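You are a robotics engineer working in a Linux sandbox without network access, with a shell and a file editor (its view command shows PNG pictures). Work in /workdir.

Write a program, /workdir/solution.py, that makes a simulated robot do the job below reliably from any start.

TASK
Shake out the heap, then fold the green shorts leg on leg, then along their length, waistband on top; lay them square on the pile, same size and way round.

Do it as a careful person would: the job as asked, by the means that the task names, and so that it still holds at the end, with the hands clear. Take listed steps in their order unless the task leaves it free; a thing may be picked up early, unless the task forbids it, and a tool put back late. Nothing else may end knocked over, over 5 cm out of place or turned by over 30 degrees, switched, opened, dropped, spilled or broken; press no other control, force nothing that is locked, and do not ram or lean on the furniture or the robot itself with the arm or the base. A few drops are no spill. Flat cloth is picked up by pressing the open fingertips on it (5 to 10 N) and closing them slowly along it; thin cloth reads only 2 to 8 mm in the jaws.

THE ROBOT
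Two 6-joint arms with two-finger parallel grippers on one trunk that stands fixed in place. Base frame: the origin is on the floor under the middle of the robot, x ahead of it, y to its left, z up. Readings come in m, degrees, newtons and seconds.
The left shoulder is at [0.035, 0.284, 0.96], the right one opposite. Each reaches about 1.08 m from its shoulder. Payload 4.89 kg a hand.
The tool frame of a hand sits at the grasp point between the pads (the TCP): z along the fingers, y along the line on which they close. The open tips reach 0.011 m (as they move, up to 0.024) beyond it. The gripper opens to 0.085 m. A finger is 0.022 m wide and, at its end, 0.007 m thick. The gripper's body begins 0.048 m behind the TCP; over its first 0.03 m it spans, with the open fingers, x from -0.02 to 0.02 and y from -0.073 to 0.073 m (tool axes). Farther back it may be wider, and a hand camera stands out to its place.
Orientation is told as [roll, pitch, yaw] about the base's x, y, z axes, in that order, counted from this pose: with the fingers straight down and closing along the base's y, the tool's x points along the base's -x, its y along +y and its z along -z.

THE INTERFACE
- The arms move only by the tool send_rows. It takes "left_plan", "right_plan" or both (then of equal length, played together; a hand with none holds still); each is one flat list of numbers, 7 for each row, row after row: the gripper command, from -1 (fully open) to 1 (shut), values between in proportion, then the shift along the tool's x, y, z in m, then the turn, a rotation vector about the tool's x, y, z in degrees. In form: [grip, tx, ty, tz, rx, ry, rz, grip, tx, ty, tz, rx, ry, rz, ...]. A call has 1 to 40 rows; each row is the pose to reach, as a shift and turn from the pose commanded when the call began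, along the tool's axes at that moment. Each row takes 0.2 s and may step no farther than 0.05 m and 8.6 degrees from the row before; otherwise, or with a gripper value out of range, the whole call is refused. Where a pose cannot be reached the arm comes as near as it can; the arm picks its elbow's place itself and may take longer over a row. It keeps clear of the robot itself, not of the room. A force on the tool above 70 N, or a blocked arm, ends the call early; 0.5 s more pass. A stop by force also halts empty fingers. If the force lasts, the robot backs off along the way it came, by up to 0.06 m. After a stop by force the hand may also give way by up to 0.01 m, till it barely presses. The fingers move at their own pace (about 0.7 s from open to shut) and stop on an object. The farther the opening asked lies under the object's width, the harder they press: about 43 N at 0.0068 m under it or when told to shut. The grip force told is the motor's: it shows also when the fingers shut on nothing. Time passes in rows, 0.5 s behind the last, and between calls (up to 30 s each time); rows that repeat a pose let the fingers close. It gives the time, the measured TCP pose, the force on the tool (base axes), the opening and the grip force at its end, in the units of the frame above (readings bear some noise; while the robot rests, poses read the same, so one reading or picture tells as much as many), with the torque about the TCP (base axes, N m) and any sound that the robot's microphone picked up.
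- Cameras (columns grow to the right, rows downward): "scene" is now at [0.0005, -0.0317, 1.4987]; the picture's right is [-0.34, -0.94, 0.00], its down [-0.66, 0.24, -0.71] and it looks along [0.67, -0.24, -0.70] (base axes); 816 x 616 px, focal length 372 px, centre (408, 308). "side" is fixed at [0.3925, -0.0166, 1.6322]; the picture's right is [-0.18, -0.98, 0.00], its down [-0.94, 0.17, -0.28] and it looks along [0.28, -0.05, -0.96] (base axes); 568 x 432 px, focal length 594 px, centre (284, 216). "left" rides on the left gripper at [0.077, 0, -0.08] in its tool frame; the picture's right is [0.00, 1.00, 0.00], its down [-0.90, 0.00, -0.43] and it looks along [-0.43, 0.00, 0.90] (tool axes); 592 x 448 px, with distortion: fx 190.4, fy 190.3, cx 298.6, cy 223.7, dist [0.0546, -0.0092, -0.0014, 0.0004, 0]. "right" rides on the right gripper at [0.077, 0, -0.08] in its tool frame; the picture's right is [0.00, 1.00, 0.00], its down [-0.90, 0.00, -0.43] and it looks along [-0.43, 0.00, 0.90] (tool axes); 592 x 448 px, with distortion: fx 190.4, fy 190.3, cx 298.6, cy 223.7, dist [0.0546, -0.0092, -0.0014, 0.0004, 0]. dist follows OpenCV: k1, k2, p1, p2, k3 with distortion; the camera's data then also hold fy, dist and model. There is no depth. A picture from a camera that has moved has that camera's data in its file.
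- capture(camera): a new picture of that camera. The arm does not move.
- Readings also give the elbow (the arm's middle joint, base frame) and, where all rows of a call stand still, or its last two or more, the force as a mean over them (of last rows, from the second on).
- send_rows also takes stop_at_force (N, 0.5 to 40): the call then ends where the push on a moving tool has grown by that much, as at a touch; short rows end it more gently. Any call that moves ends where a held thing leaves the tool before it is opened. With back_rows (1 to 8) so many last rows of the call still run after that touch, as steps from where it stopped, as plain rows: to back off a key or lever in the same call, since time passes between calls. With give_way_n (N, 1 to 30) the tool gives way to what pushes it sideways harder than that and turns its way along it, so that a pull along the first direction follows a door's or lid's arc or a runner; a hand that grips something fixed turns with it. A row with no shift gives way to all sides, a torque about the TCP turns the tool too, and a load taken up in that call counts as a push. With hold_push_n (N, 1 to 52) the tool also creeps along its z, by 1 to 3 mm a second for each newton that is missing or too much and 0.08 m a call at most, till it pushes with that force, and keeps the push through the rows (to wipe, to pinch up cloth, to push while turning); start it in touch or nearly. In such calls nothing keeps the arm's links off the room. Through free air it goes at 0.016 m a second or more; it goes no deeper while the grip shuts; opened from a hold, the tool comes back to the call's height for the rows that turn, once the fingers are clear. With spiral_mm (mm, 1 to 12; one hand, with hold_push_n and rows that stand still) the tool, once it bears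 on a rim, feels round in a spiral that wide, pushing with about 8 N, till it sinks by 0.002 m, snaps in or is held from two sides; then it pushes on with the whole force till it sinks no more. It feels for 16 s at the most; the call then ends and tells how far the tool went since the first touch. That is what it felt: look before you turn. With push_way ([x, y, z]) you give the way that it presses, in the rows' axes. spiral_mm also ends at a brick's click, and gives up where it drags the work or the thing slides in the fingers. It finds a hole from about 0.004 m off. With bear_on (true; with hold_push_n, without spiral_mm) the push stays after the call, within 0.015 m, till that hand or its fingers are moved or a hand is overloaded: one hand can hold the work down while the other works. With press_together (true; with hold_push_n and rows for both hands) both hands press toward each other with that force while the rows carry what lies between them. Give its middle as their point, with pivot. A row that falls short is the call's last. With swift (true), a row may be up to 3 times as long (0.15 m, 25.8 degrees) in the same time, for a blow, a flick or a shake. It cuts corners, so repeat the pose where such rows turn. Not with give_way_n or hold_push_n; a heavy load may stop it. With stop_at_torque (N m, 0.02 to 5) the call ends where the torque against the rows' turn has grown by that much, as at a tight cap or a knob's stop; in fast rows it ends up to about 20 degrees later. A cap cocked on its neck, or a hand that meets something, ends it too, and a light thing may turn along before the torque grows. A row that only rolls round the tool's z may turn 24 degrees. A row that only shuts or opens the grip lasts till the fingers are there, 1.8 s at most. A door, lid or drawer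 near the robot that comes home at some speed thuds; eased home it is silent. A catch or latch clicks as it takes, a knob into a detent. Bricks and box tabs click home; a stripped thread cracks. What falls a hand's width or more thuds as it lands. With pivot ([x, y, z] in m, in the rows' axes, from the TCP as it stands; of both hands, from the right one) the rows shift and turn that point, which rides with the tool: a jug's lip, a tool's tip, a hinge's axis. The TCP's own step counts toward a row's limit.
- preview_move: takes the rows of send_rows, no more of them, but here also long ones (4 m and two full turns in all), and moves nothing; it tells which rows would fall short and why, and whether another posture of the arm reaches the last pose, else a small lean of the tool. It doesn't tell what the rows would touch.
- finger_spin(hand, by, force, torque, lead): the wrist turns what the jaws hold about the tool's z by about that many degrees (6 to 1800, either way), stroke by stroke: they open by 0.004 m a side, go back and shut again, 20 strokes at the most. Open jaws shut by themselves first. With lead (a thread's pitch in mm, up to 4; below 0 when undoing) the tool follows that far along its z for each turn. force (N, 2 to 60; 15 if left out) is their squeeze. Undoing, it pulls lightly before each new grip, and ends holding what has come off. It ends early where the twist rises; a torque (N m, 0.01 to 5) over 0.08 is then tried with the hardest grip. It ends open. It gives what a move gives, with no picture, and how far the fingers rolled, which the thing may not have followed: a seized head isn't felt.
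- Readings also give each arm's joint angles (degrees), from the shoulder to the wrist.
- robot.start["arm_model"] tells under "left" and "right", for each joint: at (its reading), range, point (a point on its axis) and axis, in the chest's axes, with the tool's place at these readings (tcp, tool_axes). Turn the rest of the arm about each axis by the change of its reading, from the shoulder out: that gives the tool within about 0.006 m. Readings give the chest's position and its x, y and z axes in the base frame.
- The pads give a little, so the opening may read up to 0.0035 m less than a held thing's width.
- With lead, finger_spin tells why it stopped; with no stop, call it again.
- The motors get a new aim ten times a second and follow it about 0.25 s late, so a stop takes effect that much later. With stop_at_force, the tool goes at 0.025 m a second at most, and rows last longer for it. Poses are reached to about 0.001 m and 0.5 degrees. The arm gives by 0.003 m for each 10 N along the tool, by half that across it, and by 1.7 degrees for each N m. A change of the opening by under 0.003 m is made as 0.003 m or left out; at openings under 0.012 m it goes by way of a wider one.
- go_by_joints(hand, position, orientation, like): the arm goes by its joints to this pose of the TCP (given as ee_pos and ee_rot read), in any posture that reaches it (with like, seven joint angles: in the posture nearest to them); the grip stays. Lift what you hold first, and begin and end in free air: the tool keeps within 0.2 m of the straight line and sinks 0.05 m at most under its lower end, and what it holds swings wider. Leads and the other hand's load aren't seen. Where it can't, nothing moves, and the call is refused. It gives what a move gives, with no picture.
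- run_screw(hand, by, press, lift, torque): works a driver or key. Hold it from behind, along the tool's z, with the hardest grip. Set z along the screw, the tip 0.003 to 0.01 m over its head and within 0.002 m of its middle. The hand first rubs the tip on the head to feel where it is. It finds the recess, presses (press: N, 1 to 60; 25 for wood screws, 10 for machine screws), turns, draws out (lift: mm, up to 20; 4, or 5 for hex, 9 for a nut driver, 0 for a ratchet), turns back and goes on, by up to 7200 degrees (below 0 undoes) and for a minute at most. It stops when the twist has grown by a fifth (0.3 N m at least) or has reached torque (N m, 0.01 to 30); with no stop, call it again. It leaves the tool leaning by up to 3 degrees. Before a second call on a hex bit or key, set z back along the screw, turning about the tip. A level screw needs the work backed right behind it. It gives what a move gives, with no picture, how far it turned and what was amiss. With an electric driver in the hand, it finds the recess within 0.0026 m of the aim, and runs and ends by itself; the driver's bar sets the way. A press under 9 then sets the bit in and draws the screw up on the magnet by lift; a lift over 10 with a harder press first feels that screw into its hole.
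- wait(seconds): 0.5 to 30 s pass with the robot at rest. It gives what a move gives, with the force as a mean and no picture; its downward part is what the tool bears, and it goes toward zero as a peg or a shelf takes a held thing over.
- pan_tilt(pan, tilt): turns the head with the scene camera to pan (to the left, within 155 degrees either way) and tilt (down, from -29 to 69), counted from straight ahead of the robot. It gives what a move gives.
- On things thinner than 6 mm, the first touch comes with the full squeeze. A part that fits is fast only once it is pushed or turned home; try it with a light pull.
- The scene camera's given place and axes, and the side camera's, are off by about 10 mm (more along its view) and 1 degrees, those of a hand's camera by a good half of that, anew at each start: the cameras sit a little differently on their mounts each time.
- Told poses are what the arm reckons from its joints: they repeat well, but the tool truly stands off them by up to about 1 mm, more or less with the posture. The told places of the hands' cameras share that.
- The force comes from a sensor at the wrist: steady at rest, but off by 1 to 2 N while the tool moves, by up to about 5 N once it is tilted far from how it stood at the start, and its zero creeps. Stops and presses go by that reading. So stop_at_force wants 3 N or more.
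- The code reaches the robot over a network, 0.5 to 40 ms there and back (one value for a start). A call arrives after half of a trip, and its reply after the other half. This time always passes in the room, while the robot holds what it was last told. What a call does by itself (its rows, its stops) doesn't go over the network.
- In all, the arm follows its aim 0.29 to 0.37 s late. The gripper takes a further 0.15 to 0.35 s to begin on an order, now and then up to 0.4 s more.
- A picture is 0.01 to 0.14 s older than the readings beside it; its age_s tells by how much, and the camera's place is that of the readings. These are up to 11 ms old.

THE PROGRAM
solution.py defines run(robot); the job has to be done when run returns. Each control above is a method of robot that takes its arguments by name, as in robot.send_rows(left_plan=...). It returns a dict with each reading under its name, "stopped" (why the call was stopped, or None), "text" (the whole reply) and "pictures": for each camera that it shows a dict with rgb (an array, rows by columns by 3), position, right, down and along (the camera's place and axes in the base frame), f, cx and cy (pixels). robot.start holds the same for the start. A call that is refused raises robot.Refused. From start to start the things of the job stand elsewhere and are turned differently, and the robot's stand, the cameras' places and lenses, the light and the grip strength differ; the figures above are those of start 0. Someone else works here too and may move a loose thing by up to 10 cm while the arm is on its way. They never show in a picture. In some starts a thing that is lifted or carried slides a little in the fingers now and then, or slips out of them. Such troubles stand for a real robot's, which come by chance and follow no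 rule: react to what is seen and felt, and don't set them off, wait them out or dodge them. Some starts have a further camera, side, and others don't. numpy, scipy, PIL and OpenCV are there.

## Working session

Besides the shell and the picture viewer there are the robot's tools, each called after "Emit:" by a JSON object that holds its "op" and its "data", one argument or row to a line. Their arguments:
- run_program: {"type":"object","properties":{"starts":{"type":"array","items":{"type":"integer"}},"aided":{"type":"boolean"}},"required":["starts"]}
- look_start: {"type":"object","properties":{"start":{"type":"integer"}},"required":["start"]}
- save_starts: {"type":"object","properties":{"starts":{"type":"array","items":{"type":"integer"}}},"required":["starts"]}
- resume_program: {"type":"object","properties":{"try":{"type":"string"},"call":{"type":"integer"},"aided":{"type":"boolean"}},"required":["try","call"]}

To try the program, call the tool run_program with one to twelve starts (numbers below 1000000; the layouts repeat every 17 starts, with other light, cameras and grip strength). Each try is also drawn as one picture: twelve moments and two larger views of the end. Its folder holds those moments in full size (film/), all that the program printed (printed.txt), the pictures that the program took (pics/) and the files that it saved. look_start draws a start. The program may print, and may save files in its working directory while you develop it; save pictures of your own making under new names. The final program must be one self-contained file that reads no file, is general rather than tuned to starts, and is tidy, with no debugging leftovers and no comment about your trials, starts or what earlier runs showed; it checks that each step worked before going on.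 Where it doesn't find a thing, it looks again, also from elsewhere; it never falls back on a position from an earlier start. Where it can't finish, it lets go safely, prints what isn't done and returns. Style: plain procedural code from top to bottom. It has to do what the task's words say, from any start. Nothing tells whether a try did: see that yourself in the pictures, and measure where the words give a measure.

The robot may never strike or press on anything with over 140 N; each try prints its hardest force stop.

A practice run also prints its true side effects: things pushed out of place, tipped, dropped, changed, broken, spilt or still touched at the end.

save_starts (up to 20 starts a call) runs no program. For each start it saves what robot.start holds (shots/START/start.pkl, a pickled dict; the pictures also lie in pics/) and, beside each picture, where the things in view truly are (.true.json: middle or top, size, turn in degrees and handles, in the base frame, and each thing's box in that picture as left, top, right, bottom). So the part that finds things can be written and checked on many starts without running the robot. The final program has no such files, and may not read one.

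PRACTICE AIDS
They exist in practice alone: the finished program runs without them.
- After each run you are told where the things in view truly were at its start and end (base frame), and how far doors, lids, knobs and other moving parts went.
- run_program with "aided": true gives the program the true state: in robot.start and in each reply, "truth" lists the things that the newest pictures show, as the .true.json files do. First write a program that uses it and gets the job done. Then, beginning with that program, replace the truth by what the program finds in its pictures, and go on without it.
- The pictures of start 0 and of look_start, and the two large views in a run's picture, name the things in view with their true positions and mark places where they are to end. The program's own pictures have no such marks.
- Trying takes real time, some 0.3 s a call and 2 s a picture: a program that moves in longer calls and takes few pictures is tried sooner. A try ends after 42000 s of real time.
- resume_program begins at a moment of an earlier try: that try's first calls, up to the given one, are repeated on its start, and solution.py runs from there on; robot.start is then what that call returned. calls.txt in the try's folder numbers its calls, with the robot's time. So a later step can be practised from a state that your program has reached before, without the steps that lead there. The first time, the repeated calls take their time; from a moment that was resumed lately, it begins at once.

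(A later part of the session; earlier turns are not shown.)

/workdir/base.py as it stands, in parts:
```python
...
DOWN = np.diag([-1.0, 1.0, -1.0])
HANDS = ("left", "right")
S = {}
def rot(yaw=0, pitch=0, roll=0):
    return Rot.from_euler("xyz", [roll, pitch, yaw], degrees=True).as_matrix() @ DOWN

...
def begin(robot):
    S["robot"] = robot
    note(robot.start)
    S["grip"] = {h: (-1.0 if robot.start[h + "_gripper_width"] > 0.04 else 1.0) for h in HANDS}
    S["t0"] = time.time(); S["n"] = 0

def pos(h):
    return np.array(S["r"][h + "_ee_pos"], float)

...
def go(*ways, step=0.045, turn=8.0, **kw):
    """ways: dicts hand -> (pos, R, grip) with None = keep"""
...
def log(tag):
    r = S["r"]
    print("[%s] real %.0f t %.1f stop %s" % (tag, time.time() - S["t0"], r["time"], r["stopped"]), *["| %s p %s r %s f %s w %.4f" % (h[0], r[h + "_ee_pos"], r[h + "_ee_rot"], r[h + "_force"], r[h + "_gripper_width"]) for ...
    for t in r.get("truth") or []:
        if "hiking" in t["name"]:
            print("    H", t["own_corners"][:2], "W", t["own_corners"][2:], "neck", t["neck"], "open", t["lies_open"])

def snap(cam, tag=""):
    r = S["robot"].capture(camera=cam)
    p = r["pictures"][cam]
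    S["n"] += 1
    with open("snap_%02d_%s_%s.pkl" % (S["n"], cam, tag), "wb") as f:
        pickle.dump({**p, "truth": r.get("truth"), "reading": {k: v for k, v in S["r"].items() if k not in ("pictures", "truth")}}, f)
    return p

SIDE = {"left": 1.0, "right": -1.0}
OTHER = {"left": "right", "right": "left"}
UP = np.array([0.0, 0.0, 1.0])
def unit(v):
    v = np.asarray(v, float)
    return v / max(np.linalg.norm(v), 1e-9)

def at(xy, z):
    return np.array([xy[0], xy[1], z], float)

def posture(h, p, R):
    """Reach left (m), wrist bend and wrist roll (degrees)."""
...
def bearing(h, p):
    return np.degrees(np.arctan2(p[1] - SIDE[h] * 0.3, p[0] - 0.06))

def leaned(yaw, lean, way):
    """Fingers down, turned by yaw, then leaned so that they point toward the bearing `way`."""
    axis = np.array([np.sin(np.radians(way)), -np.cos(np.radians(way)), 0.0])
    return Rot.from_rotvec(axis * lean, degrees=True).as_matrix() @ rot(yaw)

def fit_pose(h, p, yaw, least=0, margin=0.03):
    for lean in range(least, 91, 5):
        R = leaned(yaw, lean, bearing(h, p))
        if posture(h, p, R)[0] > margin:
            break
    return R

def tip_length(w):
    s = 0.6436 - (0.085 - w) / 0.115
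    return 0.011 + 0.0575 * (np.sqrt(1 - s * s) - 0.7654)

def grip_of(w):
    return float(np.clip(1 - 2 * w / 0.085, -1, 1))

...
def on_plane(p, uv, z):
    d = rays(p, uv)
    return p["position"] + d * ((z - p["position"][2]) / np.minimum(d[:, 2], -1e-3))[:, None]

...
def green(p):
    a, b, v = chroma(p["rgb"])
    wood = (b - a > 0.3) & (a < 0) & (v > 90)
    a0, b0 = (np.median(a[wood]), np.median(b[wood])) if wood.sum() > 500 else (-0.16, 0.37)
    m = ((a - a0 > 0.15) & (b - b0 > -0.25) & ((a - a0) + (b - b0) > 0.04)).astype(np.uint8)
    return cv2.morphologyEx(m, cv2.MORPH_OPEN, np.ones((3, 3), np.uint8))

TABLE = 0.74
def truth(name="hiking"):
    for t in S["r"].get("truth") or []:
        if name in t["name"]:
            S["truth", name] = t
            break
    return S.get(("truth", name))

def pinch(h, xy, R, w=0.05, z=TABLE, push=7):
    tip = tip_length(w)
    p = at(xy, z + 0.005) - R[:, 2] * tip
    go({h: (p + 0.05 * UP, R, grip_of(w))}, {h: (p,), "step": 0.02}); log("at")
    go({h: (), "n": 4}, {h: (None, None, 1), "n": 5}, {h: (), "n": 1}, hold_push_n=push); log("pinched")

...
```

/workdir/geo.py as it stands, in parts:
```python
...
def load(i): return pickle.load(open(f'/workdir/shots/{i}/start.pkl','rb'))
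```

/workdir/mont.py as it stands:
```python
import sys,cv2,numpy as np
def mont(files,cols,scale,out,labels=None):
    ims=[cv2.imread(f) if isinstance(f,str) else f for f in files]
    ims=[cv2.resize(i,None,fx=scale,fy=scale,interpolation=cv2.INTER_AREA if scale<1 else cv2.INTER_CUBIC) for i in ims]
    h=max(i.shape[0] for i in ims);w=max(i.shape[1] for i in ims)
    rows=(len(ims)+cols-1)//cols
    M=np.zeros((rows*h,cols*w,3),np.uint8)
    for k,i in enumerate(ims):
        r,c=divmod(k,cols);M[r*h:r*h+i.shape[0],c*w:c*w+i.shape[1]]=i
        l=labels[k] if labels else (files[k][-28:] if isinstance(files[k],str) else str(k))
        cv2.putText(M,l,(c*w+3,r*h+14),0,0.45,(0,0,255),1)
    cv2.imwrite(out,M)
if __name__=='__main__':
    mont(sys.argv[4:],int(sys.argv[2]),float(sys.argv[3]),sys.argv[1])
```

```bash
cd /workdir; for s in 3 8 15; do echo == $s; grep -v "^    H" runs/005_start$s/printed.txt | head -12 | cut -c1-200; done; python3 mont.py tmp/a.png 3 0.75 $(for k in 2 3 4 5 6; do for s in 3 8 15; do ls runs/005_start$s/pics/*_scene.png | sed -n ${k}p; done; done)
```

```text
== 3
[start] real 0 t 0.0 stop None | l p [0.6594, 0.2483, 1.0154] r [0.0, 0.0, 0.0] f [0.0, 0.0, 0.0] w 0.0850 | r p [0.5246, -0.3727, 1.0786] r [0.0, -0.1, 0.0] f [0.0, 0.0, 0.0] w 0.0850 ['scene', 'righ
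[grabbed] real 155 t 4.9 stop None | l p [0.5493, 0.4493, 1.05] r [0.0, -0.1, -44.9] f [-0.1, -0.3, 0.4] w 0.0850 | r p [0.6913, -0.0541, 0.8068] r [0.0, -0.1, 0.1] f [0.8, 0.5, 2.8] w 0.0246 
[lifted] real 301 t 8.3 stop None | l p [0.5493, 0.4493, 1.05] r [0.0, -0.1, -44.9] f [-0.1, -0.4, 0.5] w 0.0850 | r p [0.6937, -0.0545, 1.3792] r [11.9, -27.6, -2.8] f [-0.3, 1.0, -1.6] w 0.0062 
[shaken] real 391 t 10.7 stop None | l p [0.5497, 0.4497, 1.0499] r [0.0, -0.1, -44.9] f [-0.1, 0.3, 0.0] w 0.0850 | r p [0.6939, -0.054, 1.3793] r [11.9, -27.6, -2.9] f [-0.8, 1.3, -1.4] w 0.0062 
length 0.4532999999999999
[trailed] real 502 t 15.0 stop None | l p [0.662, 0.1459, 0.9989] r [-0.1, 0.2, -89.9] f [0.2, 0.5, -0.2] w 0.0499 | r p [0.661, -0.3049, 0.973] r [-0.1, -20.2, -0.1] f [-0.6, 0.6, -1.5] w 0.0062 
tip [0.64047147 0.03307807] inward [ 0.5247682  -0.85124517]
[at] real 552 t 17.5 stop None | l p [0.6583, 0.0024, 0.7666] r [-0.3, -0.2, -58.6] f [-0.2, 0.3, 0.0] w 0.0499 | r p [0.661, -0.3047, 0.9733] r [-0.2, -20.2, 0.0] f [-0.2, 2.0, -1.1] w 0.0062 
[pinched] real 639 t 21.6 stop None | l p [0.6593, 0.0024, 0.7672] r [0.2, -0.3, -58.6] f [0.5, 1.2, 6.6] w 0.0082 | r p [0.6608, -0.3048, 0.9733] r [-0.2, -20.2, 0.0] f [0.0, 1.8, -0.5] w 0.0062 
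[let go] real 731 t 24.7 stop None | l p [0.6592, 0.0022, 0.7673] r [0.2, -0.3, -58.7] f [0.6, 0.8, 6.0] w 0.0082 | r p [0.5605, -0.4544, 1.0233] r [0.0, -20.3, 0.0] f [-0.4, 0.5, 0.2] w 0.0850 
[lifted] real 844 t 29.0 stop None | l p [0.6943, -0.0532, 1.5364] r [29.3, -60.4, -62.1] f [1.0, -0.1, -2.8] w 0.0039 | r p [0.5933, -0.3538, 1.0497] r [0.1, 0.3, 60.0] f [-0.6, 0.5, -0.9] w 0.0850 
[shaken] real 907 t 31.4 stop None | l p [0.6945, -0.0531, 1.5359] r [29.3, -60.4, -62.1] f [1.0, 0.1, -2.3] w 0.0039 | r p [0.5933, -0.3539, 1.0499] r [0.1, 0.3, 60.0] f [-0.2, 0.9, -0.2] w 0.0850 
== 8
[start] real 0 t 0.0 stop None | l p [0.62, 0.2217, 1.095] r [0.0, 0.0, 0.0] f [0.0, 0.0, 0.0] w 0.0851 | r p [0.5906, -0.4203, 1.0723] r [0.0, 0.1, 0.2] f [0.0, 0.0, 0.0] w 0.0851 ['scene', 'right', 
[grabbed] real 136 t 4.9 stop None | l p [0.5499, 0.45, 1.0501] r [0.2, 0.0, -45.0] f [0.6, -0.3, -0.3] w 0.0851 | r p [0.7094, -0.0379, 0.8079] r [0.0, 0.1, 0.1] f [-0.1, 1.4, 2.5] w 0.0304 
[lifted] real 299 t 8.1 stop None | l p [0.5503, 0.4499, 1.0499] r [0.2, 0.1, -45.0] f [0.2, 0.7, -0.3] w 0.0851 | r p [0.7083, -0.0385, 1.3778] r [14.2, -32.2, -4.4] f [-1.0, 1.8, -2.9] w 0.0108 
[shaken] real 407 t 10.3 stop None | l p [0.55, 0.4496, 1.0501] r [0.2, 0.1, -45.0] f [-0.2, 0.4, 0.2] w 0.0851 | r p [0.707, -0.0388, 1.3782] r [14.6, -32.3, -4.6] f [-1.8, 1.6, -3.0] w 0.0108 
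length 0.4062000000000001
[trailed] real 566 t 15.4 stop None | l p [0.6784, 0.1631, 1.0007] r [0.0, -0.1, -90.1] f [-0.3, 0.4, -0.9] w 0.0499 | r p [0.6803, -0.2874, 0.9261] r [0.6, -19.9, 0.0] f [-0.7, 1.1, -2.0] w 0.0108 
tip [ 0.60855451 -0.0354578 ] inward [ 0.45749435 -0.88921253]
[at] real 638 t 18.1 stop None | l p [0.6253, -0.0671, 0.7669] r [-0.3, 0.0, -62.9] f [-0.7, -0.7, 2.1] w 0.0499 | r p [0.6804, -0.2871, 0.9261] r [0.6, -19.9, 0.0] f [-0.9, 1.0, -2.4] w 0.0108 
[pinched] real 785 t 21.9 stop None | l p [0.6257, -0.0673, 0.7673] r [-0.3, -0.3, -62.4] f [0.9, -0.1, 6.6] w 0.0044 | r p [0.6803, -0.2872, 0.9262] r [0.6, -19.9, 0.0] f [-0.9, 1.1, -2.4] w 0.0108 
[let go] real 929 t 25.6 stop None | l p [0.6256, -0.0672, 0.7673] r [-0.3, -0.4, -62.4] f [0.9, -2.1, 7.0] w 0.0044 | r p [0.5817, -0.437, 0.9757] r [0.4, -20.1, 0.1] f [-0.8, 1.0, -0.7] w 0.0851 
[lifted] real 1056 t 30.7 stop None | l p [0.7074, -0.0448, 1.5364] r [39.4, -63.1, -70.4] f [0.3, 1.7, -2.2] w 0.0039 | r p [0.6081, -0.3379, 1.0506] r [0.2, 0.1, 59.9] f [0.1, -0.3, -0.8] w 0.0851 
[shaken] real 1106 t 32.9 stop None | l p [0.7081, -0.0447, 1.5359] r [39.9, -63.3, -70.9] f [-0.9, 1.6, -2.2] w 0.0039 | r p [0.6082, -0.3381, 1.0505] r [0.2, 0.1, 59.9] f [-0.5, 0.4, -0.7] w 0.0851 
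== 15
[start] real 0 t 0.0 stop None | l p [0.5529, 0.2719, 1.0862] r [-0.1, 0.0, 0.0] f [0.0, 0.0, 0.0] w 0.0853 | r p [0.5956, -0.1291, 1.0311] r [0.1, 0.2, -0.2] f [0.0, 0.0, 0.0] w 0.0853 ['scene', 'rig
[grabbed] real 122 t 3.9 stop None | l p [0.5499, 0.4501, 1.0499] r [0.0, 0.1, -45.0] f [0.3, 0.0, 0.1] w 0.0853 | r p [0.5232, 0.0437, 0.8076] r [0.1, 0.1, -0.2] f [0.2, 0.6, 1.3] w 0.0372 
[lifted] real 282 t 7.2 stop None | l p [0.55, 0.4501, 1.0499] r [0.0, 0.2, -45.0] f [-0.1, 0.0, -0.2] w 0.0853 | r p [0.521, 0.0449, 1.378] r [11.9, -15.9, -1.6] f [0.6, 0.3, -2.9] w 0.0108 
[shaken] real 394 t 9.5 stop None | l p [0.55, 0.4502, 1.0498] r [0.0, 0.1, -45.0] f [0.0, 0.1, 0.1] w 0.0853 | r p [0.5212, 0.0455, 1.3794] r [11.9, -16.0, -1.6] f [0.4, 0.1, -2.5] w 0.0108 
length 0.4014
[trailed] real 528 t 13.7 stop None | l p [0.4928, 0.244, 1.0] r [0.1, 0.1, -90.1] f [0.3, 0.6, 0.5] w 0.0496 | r p [0.495, -0.2047, 0.9197] r [5.0, -19.4, -0.9] f [0.6, 0.0, -1.2] w 0.0108 
tip [0.43084775 0.07782911] inward [ 0.24496164 -0.96953277]
[at] real 595 t 16.4 stop None | l p [0.4399, 0.0428, 0.7674] r [0.1, -0.3, -75.9] f [-0.4, -0.1, 1.3] w 0.0500 | r p [0.495, -0.2044, 0.9196] r [5.0, -19.3, -0.9] f [0.5, -0.2, -1.3] w 0.0108 
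[pinched] real 887 t 24.8 stop None | l p [0.4405, 0.0426, 0.7687] r [-0.1, -0.2, -75.8] f [-0.8, -1.2, 7.2] w 0.0020 | r p [0.4949, -0.2045, 0.9196] r [5.0, -19.4, -0.9] f [0.4, 0.2, -1.5] w 0.0108 
[let go] real 974 t 27.6 stop None | l p [0.4405, 0.0424, 0.7689] r [-0.1, -0.2, -75.8] f [0.3, -1.7, 5.6] w 0.0020 | r p [0.3951, -0.3546, 0.97] r [4.8, -19.8, -0.6] f [1.2, -0.9, 0.3] w 0.0853 
[lifted] real 1067 t 31.8 stop None | l p [0.5218, 0.044, 1.5376] r [13.0, -37.8, -49.3] f [-1.4, 0.0, -1.3] w 0.0020 | r p [0.4238, -0.2559, 1.0493] r [0.0, 0.3, 59.8] f [-0.4, -0.2, -1.7] w 0.0853 
[shaken] real 1114 t 34.2 stop None | l p [0.5217, 0.0445, 1.5378] r [13.1, -37.9, -49.4] f [-1.2, 0.0, -2.3] w 0.0020 | r p [0.4237, -0.256, 1.0494] r [0.0, 0.2, 59.7] f [0.2, 0.4, -0.8] w 0.0853 
```

View /workdir/tmp/a.png

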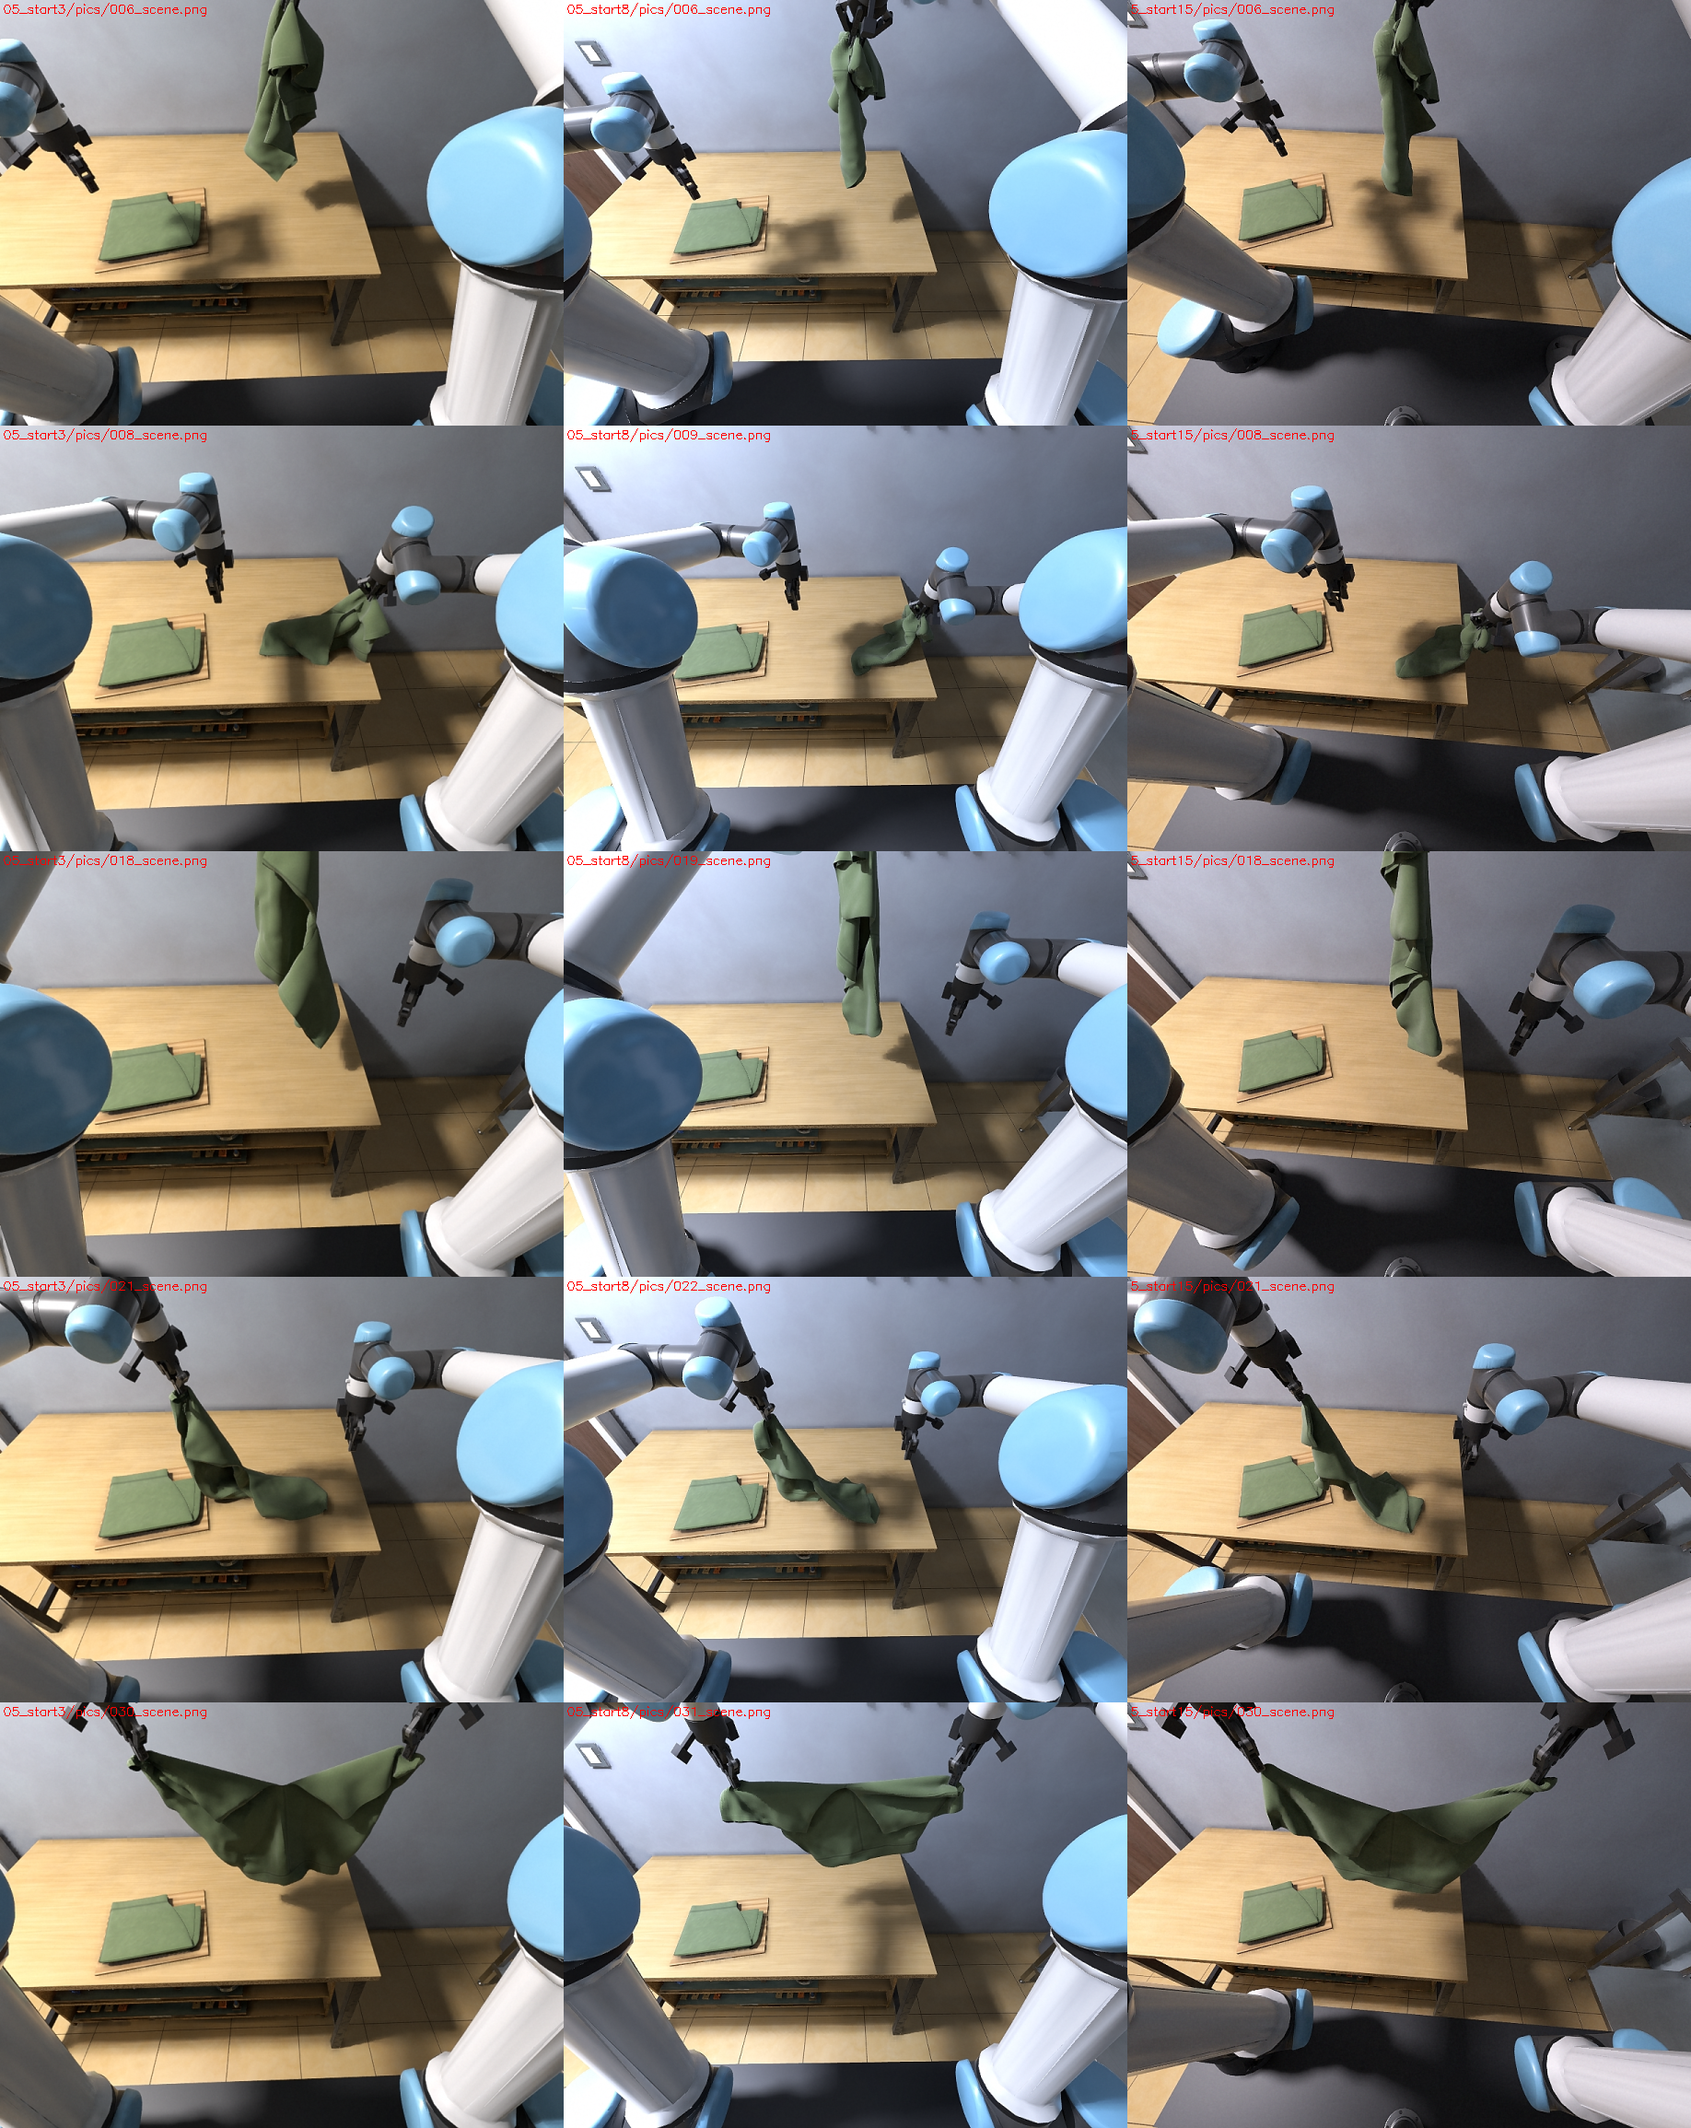

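```bash
cd /workdir; for s in 3 8 15; do ls runs/005_start$s/pics | grep png | tr '\n' ' '; echo; done; python3 mont.py tmp/a.png 3 1 $(for k in left:2 left:3 right:3 right:4; do for s in 3 8 15; do ls runs/005_start$s/pics/*_${k%:*}.png | sed -n ${k#*:}p; done; done)
```

```text
000_left.png 000_right.png 000_scene.png 000_side.png 006_scene.png 008_scene.png 009_left.png 013_left.png 018_scene.png 019_right.png 021_scene.png 022_right.png 026_right.png 030_scene.png 
000_left.png 000_right.png 000_scene.png 000_side.png 006_scene.png 009_scene.png 010_left.png 014_left.png 019_scene.png 020_right.png 022_scene.png 023_right.png 027_right.png 031_scene.png 
000_left.png 000_right.png 000_scene.png 000_side.png 006_scene.png 008_scene.png 009_left.png 013_left.png 018_scene.png 019_right.png 021_scene.png 022_right.png 026_right.png 030_scene.png 
```

View /workdir/tmp/a.png

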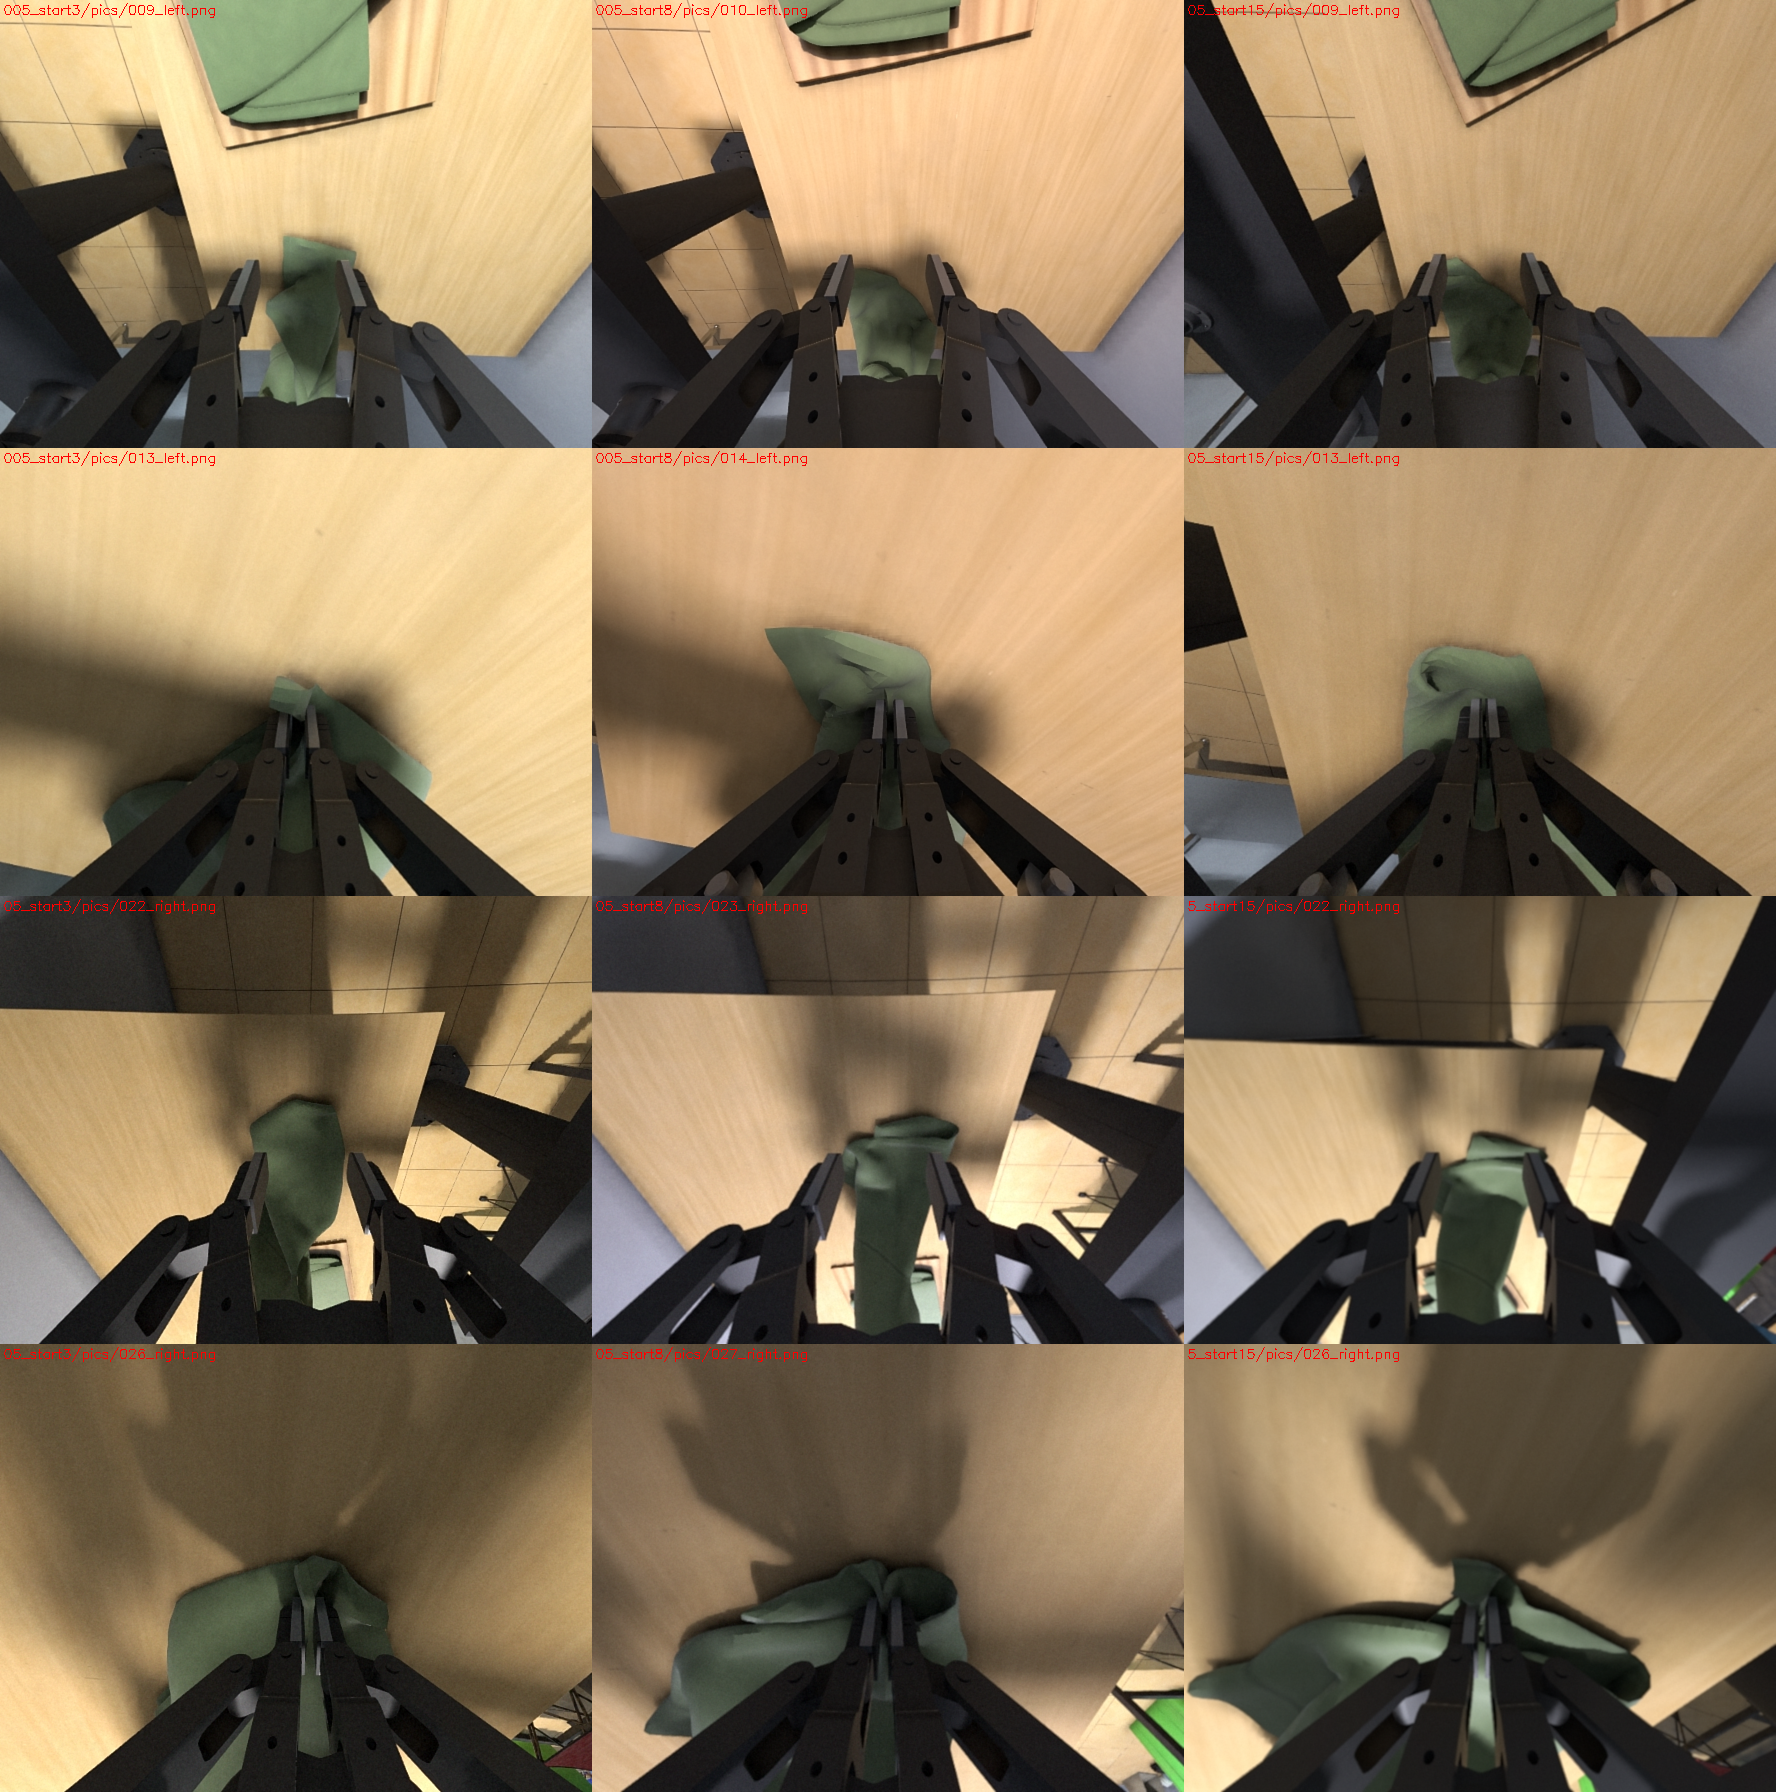

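```bash
cd /workdir; python3 - <<'E'
s=open('base.py').read()
i=s.index('def pinch(')
s=s[:i]+'''def pinch(spec, w=0.05, z=TABLE, push=7, rows=None):
    """spec: hand -> (xy, R)"""
    rows = rows or S.get("rows", 4)
    tip = tip_length(w)
    p = {h: at(xy, z + 0.003 + 0.011 * abs(R[2, 0])) - R[:, 2] * tip for h, (xy, R) in spec.items()}
    go({h: (p[h] + 0.06 * UP, spec[h][1], grip_of(w)) for h in spec}, {**{h: (p[h],) for h in spec}, "step": 0.03}); log("at")
    go({**{h: () for h in spec}, "n": 2}, {**{h: (None, None, 1) for h in spec}, "n": rows}, hold_push_n=push); log("pinched")

def shake(hs, amp=0.1, times=2, before=()):
    ways = []
    for k in range(times):
        ways += [{h: (pos(h) - amp * UP,) for h in hs}, {}, {h: (pos(h),) for h in hs}, {}]
    go(*ways, step=0.15, swift=True); log("shaken")

def wrap(a, about=0, period=360):
    return (a - about + period / 2) % period - period / 2 + about

def ang(v):
    return np.degrees(np.arctan2(v[1], v[0]))

def pinch_pose(h, xy, closing, about):
    yaw = wrap(ang(closing) - 90, about, 180)
    for lean in range(0, 36, 5):
        way = wrap(yaw, bearing(h, xy), 180)
        R = leaned(yaw, lean, way)
        if posture(h, at(xy, TABLE + 0.03), R)[0] > 0.015:
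            return R
    print("no reach", h, xy, yaw)
    return R

def hold(h, p, yaw, least=20):
    return (p, fit_pose(h, p, yaw, least))
'''
s=s.replace('''list(r["pictures"]) if r.get("pictures") else "", flush=True)''','''[l for l in r["text"].split("\\n") if not l.startswith(("left", "right", "chest", "head", "time"))], flush=True)''')
open('base.py','w').write(s)
E
cat > e3.py <<'E'
def low():
    t = truth()
    return min(c[2] for c in t["own_corners"] + t["corners"])

def find_tip(h, way, T):
    p = snap(h, "tip")
    m = green(p)
    v, u = np.nonzero(m)
    X = on_plane(p, np.c_[u, v], TABLE + 0.003)[:, :2]
    b = S["board"]
    c, s = np.cos(np.radians(b["yaw"])), np.sin(np.radians(b["yaw"]))
    d = X - b["centre"][:2]
    ok = (np.maximum(abs(d @ [c, s]), abs(d @ [-s, c])) > 0.19) & (np.linalg.norm(X - T, axis=1) < 0.25)
    X = X[ok]
    tip = X[np.argsort(X @ way)[-10:]].mean(0)
    near = X[np.linalg.norm(X - tip, axis=1) < 0.06]
    inward = unit(near.mean(0) - tip)
    print("tip", tip, "inward", inward)
    return tip, inward

def trail_and_take(h, T):
    o = OTHER[h]
    way = np.array([0, SIDE[o]])
    L = pos(h)[2] - low()
    print("length", L)
    a = at(T + 0.06 * way, TABLE + L + 0.01)
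    b = at(T - 0.30 * way, TABLE + L - 0.17)
    yaw = -90 * SIDE[o]
    go({h: hold(h, a, S["yaw"][h])}, {h: hold(h, b, S["yaw"][h]), "step": 0.045, o: (at(T + 0.02 * way, 0.98), rot(yaw), -1)}); log("trailed")
    snap("scene", "trail")
    tip, inward = find_tip(o, way, T)
    yaw = np.clip(wrap(ang(inward) - yaw), -40, 40) + yaw
    S["yaw"][o] = yaw
    pinch({o: (tip + 0.03 * inward, rot(yaw))})

def look(c, tag):
    go({"left": (at(c + [0.0, 0.17], 1.13), rot(-90, 5), -1), "right": (at(c + [0.0, -0.17], 1.13), rot(90, 5), -1)}); log("look " + tag)
    snap("left", tag); snap("right", tag); snap("scene", tag)

def release(back):
    hs = list(back)
    go({h: (None, None, grip_of(0.05)) for h in hs}, {h: (pos(h) + back[h],) for h in hs}); log("released")

def corners():
    return np.array(truth()["own_corners"])[:, :2]

def run(robot):
    begin(robot)
    log("start")
    c = np.array(truth()["centre"][:2])
    k = int(round(c[0] * 1000)) + int(round(c[1] * 1000))
    V = {638: "aN1", 413: "bF4", 671: "cN4", 567: "aF1", 770: "bN4", 745: "cF1", 658: "aN4", 732: "bF1", 733: "cN1", 664: "aF4", 146: "bN1", 437: "cF4", 643: "aN1", 777: "bN1", 928: "cN1", 871: "aF1"}
    var = V[min(V, key=lambda q: abs(q - k))]
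    print("variant", var)
    S["rows"] = int(var[2])
    go({"left": ([0.62, 0.35, 1.2], rot(0, 5)), "right": ([0.62, -0.2, 1.2], rot(0, 5))}); log("survey")
    snap("left", "survey"); snap("right", "survey"); snap("scene", "survey")
    S["board"] = b = truth("board") or {"centre": [c[0] - 0.02, c[1] + 0.6], "yaw": -90}
    x0 = b["centre"][0] - 0.25
    yc = (c[1] - 0.23 + b["centre"][1] - 0.19) / 2
    m = np.array([min(x0 + 0.27, 0.75), yc])
    S["yaw"] = {"right": 0}
    go({"right": (at(c, 0.92), rot()), "left": (at(m + [-0.1, 0.4], 1.05), rot(-90))}, {"right": (at(c, 0.80),)}, {"right": (at(c, 0.806), None, 1), "n": 4}, {"n": 2},
       {"right": hold("right", at(m + [0, 0.1], 1.28), 0)}); log("lifted")
    shake(["right"], times=1)
    snap("scene", "hang1")
    trail_and_take("right", m + [0, 0.1])
    S["yaw"]["left"] = -45
    go({"right": (None, None, -1)}, {"right": (at(m + [-0.1, -0.4], 1.05), rot(90)), "left": hold("left", at(m, 1.15), -60)}, {"left": hold("left", at(m + [0, -0.05], 1.52), -45)}); log("lifted")
    shake(["left"], times=1)
    snap("scene", "hang2"); snap("right", "hang2")
    trail_and_take("left", m + [0, -0.14])
    xs = x0 + 0.05
    two = lambda x, z, d, yl, yr, least=20: {"left": hold("left", np.array([x, yc + d / 2, z]), yl, least), "right": hold("right", np.array([x, yc - d / 2, z]), yr, least)}
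    go(two(xs + 0.1, 1.25, 0.52, -45, 45)); log("spread")
    shake(HANDS, times=1)
    snap("scene", "hang3")
    L = 1.25 - low()
    go(two(xs, TABLE + L, 0.52, -45, 45), two(xs + 0.33, TABLE + L - 0.22, 0.52, -45, 45), two(xs + 0.44, TABLE + 0.07, 0.46, -45, 45)); log("laid")
    snap("scene", "laid1")
    release({h: 0.1 * UP for h in HANDS})
    look(np.array([xs + 0.22, yc]), "hemlaid")
    C = corners()
    wl, wr = sorted(C[2:], key=lambda q: -q[1])
    e = unit(wl - wr); n = np.array([e[1], -e[0]])
    cl = {"a": (n, n), "b": (e, e), "c": (n - e, n + e)}[var[0]]
    pl, pr = wl - 0.025 * e + 0.025 * n, wr + 0.025 * e + 0.025 * n
    Rl, Rr = pinch_pose("left", pl, cl[0], -45), pinch_pose("right", pr, cl[1], 45)
    pinch({"left": (pl, Rl), "right": (pr, Rr)}, w=0.04)
    snap("left", "waistpinch"); snap("right", "waistpinch")
    yl = {"a": -90, "b": 0, "c": 45}[var[0]]
    yl = wrap(yl, S["r"]["left_ee_rot"][2], 180)
    xf = min(x0 + 0.56, 1.0)
    go(two(xf - 0.12, 1.3, 0.35, yl, -yl)); log("waist hold")
    shake(HANDS, amp=0.13, times=2)
    snap("scene", "hang4")
    go(two(xf, 1.25, 0.35, yl, -yl), two(xf - 0.3, 1.0, 0.35, yl, -yl), two(xf - 0.52, TABLE + 0.035, 0.35, yl, -yl, 25)); log("laid")
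    release({h: np.array([-0.03, 0, 0.08]) for h in HANDS})
    look(np.array([xf - 0.3, yc]), "flat")
    C = corners()
    wl, wr = sorted(C[2:], key=lambda q: -q[1])
    hl, hr = sorted(C[:2], key=lambda q: -q[1])
    if var[1] == "N":
        W, H, hw, hh, s = wl, hl, "right", "left", 1
    else:
        W, H, hw, hh, s = wr, hr, "left", "right", -1
    e = unit(H - W); n = s * np.array([e[1], -e[0]])
    pw, ph = W + 0.025 * e + 0.02 * n, H - 0.025 * e + 0.02 * n
    pinch({hw: (pw, pinch_pose(hw, pw, n, 0)), hh: (ph, pinch_pose(hh, ph, n, 0))}, w=0.04)
    snap("left", "seampinch"); snap("right", "seampinch")
    yaw = 90 * s
    d = 0.45
    mid = (pw + ph) / 2
    way = np.array([np.cos(np.radians(45 * s)), np.sin(np.radians(45 * s))])
    go({hh: hold(hh, at(mid + way * d / 2 + [0, -0.12 * s], 1.15), yaw / 2), hw: hold(hw, at(mid - way * d / 2 + [0, -0.12 * s], 1.15), yaw / 2)}, two(xf - 0.15, 1.42, d, yaw, yaw)); log("seam hold")
    shake(HANDS, amp=0.05, times=1)
    snap("scene", "hang5")
    go(two(xf, 1.38, d, yaw, yaw), two(xf - 0.32, 1.1, d, yaw, yaw), two(xf - 0.63, TABLE + 0.04, d, yaw, yaw, 25)); log("laid")
    snap("scene", "laid3")
    go(two(xf - 0.5, 0.93, d, yaw, yaw, 0), two(xf - 0.35, 1.0, d, yaw, yaw, 0), two(xf - 0.2, 0.93, d, yaw, yaw), two(xf - 0.07, TABLE + 0.04, d, yaw, yaw)); log("folded")
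    release({h: np.array([0.0, 0, 0.08]) for h in HANDS})
    look(np.array([xf - 0.22, yc]), "folded")
E
cat > mock.py <<'E'
"""Kinematic stand-in: checks row limits and reach, serves stored pictures."""
import sys,runpy,copy,pickle,json,os,tempfile
import numpy as np
from scipy.spatial.transform import Rotation as Rot
from base import posture,rot,DOWN
class Mock:
    class Refused(Exception): pass
    def __init__(s,i,flat=True):
        s.start=pickle.load(open(f'/workdir/shots/{i}/start.pkl','rb'))
        th={}
        for c in ('scene','left','right'):
            for t in json.load(open(f'/workdir/shots/{i}/pics/000_{c}.true.json'))['things']: th[t['name']]=t
        s.truth=list(th.values()); s.start['truth']=copy.deepcopy(s.truth)
        s.r=copy.deepcopy(s.start); s.r['pictures']={};s.rows=0;s.calls=0
    def send_rows(s,left_plan=None,right_plan=None,swift=False,**kw):
        s.calls+=1
        for h,pl in (('left',left_plan),('right',right_plan)):
            if pl is None: continue
            a=np.reshape(pl,(-1,7));assert 1<=len(a)<=40
            p0=np.array(s.r[h+'_ee_pos']);e=s.r[h+'_ee_rot'];R0=rot(e[2],e[1],e[0]);lp,lR=p0,R0;worst=(9,)
            for row in a:
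                assert -1<=row[0]<=1
                p=p0+R0@row[1:4];R=R0@Rot.from_rotvec(row[4:],degrees=True).as_matrix();k=3 if swift else 1
                assert np.linalg.norm(p-lp)<=0.05*k and np.degrees(Rot.from_matrix(lR.T@R).magnitude())<=8.6*k
                lp,lR=p,R;q=posture(h,p,R)
                if q[0]<worst[0]: worst=(q[0],p)
                if not 20<q[1]<160 or abs(q[2])>165: print('!! wrist',h,np.round(q,2),p.round(2))
            if worst[0]<0: print('!! reach',h,round(worst[0],3),worst[1].round(2))
            s.r[h+'_ee_pos']=list(p.round(4));s.r[h+'_ee_rot']=list(Rot.from_matrix(R@DOWN).as_euler('xyz',degrees=True).round(1))
            s.r[h+'_gripper_width']=max((1-row[0])/2*0.085,0.004)
        s.r['time']+=len(a)*0.2+0.5
        return copy.deepcopy(s.r)
    def capture(s,camera): return {'pictures':{camera:s.start['pictures'][camera]}}
E
cat base.py e3.py > solution.py; cat > tmp/t.py <<'E'
import sys;sys.path.insert(0,'/workdir')
import mock,numpy as np,os
import solution as so
os.chdir('/workdir/tmp')
for i in (3,4,8,15,1,2,5,6,7,9,10,11):
    m=mock.Mock(i);st={'n':0}
    so.log=lambda t:0
    so.snap=lambda *a:0
    so.find_tip=lambda h,way,T:(T,-way)
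    so.low=lambda:so.pos('left')[2]-0.45
    def corners():
        st['n']+=1
        l,r=so.pos('left')[:2],so.pos('right')[:2];c=(l+r)/2
        return c+np.array([[.25,.315],[.25,-.315],[-.22,.2],[-.22,-.2]])
    so.corners=corners
    so.S.clear();so.run(m);print(i,m.r['time'],m.calls)
E
python3 tmp/t.py
```

```text
variant aN1
length 0.6799999999999999
length 0.44999999999999996
!! wrist left [ 1.2000e-01  1.0260e+02 -1.7224e+02] [0.85 0.17 0.97]
!! wrist left [1.1000e-01 1.0331e+02 1.7934e+02] [0.84 0.16 0.98]
!! wrist left [1.1000e-01 1.0380e+02 1.7093e+02] [0.83 0.16 0.99]
3 83.29999999999998 31
variant bF4
length 0.6799999999999999
length 0.44999999999999996
!! wrist right [   0.29  103.07 -173.22] [ 0.66 -0.2   0.97]
!! wrist right [  0.29 103.77 178.2 ] [ 0.65 -0.2   0.98]
!! wrist right [  0.28 104.22 169.66] [ 0.65 -0.19  0.99]
4 87.09999999999998 31
variant cN4
length 0.6799999999999999
length 0.44999999999999996
!! wrist left [ 1.2000e-01  1.0248e+02 -1.6829e+02] [0.86 0.22 0.97]
!! wrist left [ 1.2000e-01  1.0318e+02 -1.7667e+02] [0.85 0.22 0.98]
!! wrist left [1.1000e-01 1.0367e+02 1.7496e+02] [0.85 0.22 0.99]
!! wrist left [1.1000e-01 1.0393e+02 1.6663e+02] [0.84 0.21 1.  ]
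8 89.09999999999998 31
variant aF1
length 0.6799999999999999
length 0.44999999999999996
!! wrist right [   0.21  102.15 -170.01] [ 0.73 -0.12  0.95]
!! wrist right [   0.21  103.07 -178.57] [ 0.73 -0.11  0.97]
!! wrist right [  0.2  103.76 172.89] [ 0.72 -0.11  0.98]
15 83.29999999999998 31
variant bN4
length 0.6799999999999999
length 0.44999999999999996
!! wrist left [ 1.3000e-01  1.0236e+02 -1.6565e+02] [0.86 0.26 0.97]
!! wrist left [ 1.3000e-01  1.0306e+02 -1.7402e+02] [0.85 0.26 0.98]
!! wrist left [1.2000e-01 1.0354e+02 1.7763e+02] [0.84 0.25 0.99]
!! wrist left [1.2000e-01 1.0381e+02 1.6932e+02] [0.84 0.25 1.  ]
1 86.89999999999998 31
variant cF1
length 0.6799999999999999
length 0.44999999999999996
!! wrist right [ 1.2000e-01  1.0227e+02 -1.6557e+02] [ 0.87 -0.26  0.97]
!! wrist right [ 1.1000e-01  1.0298e+02 -1.7393e+02] [ 0.86 -0.26  0.98]
!! wrist right [1.1000e-01 1.0347e+02 1.7773e+02] [ 0.86 -0.25  0.99]
!! wrist right [1.0000e-01 1.0375e+02 1.6943e+02] [ 0.85 -0.25  1.  ]
2 86.89999999999998 31
variant aN4
length 0.6799999999999999
length 0.44999999999999996
!! wrist left [ 1.5000e-01  1.0241e+02 -1.6684e+02] [0.83 0.25 0.97]
!! wrist left [ 1.5000e-01  1.0312e+02 -1.7523e+02] [0.83 0.24 0.98]
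!! wrist left [1.400e-01 1.036e+02 1.764e+02] [0.82 0.24 0.99]
!! wrist left [1.4000e-01 1.0387e+02 1.6807e+02] [0.81 0.24 1.  ]
5 85.49999999999997 31
variant bF1
length 0.6799999999999999
length 0.44999999999999996
!! wrist right [ 8.0000e-02  1.0188e+02 -1.6903e+02] [ 0.87 -0.09  0.95]
!! wrist right [ 7.0000e-02  1.0280e+02 -1.7747e+02] [ 0.86 -0.08  0.97]
!! wrist right [7.0000e-02 1.0350e+02 1.7409e+02] [ 0.86 -0.08  0.98]
!! wrist right [6.0000e-02 1.0398e+02 1.6568e+02] [ 0.85 -0.08  0.99]
6 85.29999999999998 31
variant cN1
length 0.6799999999999999
length 0.44999999999999996
!! wrist left [ 1.3000e-01  1.0242e+02 -1.6663e+02] [0.86 0.25 0.97]
!! wrist left [ 1.3000e-01  1.0312e+02 -1.7500e+02] [0.85 0.24 0.98]
!! wrist left [1.2000e-01 1.0360e+02 1.7664e+02] [0.84 0.24 0.99]
!! wrist left [1.2000e-01 1.0386e+02 1.6833e+02] [0.84 0.24 1.  ]
7 86.09999999999998 31
variant aF4
length 0.6799999999999999
length 0.44999999999999996
!! wrist right [ 1.1000e-01  1.0250e+02 -1.6862e+02] [ 0.87 -0.21  0.97]
!! wrist right [ 1.0000e-01  1.0321e+02 -1.7700e+02] [ 0.86 -0.21  0.98]
!! wrist right [1.0000e-01 1.0369e+02 1.7463e+02] [ 0.86 -0.21  0.99]
!! wrist right [9.0000e-02 1.0395e+02 1.6630e+02] [ 0.85 -0.21  1.  ]
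9 85.69999999999997 31
variant bN1
length 0.6799999999999999
length 0.44999999999999996
!! wrist right [  0.66  89.81 168.71] [ 0.17 -0.46  0.87]
!! wrist right [  0.64  90.05 167.04] [ 0.2  -0.46  0.9 ]
!! wrist left [   0.25  100.1  -167.94] [ 0.62 -0.03  0.93]
!! wrist left [   0.24  101.48 -176.67] [ 0.61 -0.03  0.94]
!! wrist left [  0.24 102.65 174.6 ] [ 0.6  -0.03  0.95]
!! wrist left [  0.23 103.59 165.88] [ 0.6  -0.03  0.97]
10 85.69999999999997 31
variant cF4
length 0.6799999999999999
length 0.44999999999999996
!! wrist right [   0.25  102.89 -172.02] [ 0.71 -0.2   0.97]
!! wrist right [  0.25 103.59 179.46] [ 0.7  -0.2   0.98]
!! wrist right [  0.24 104.06 170.96] [ 0.69 -0.2   0.99]
11 89.09999999999998 31
```

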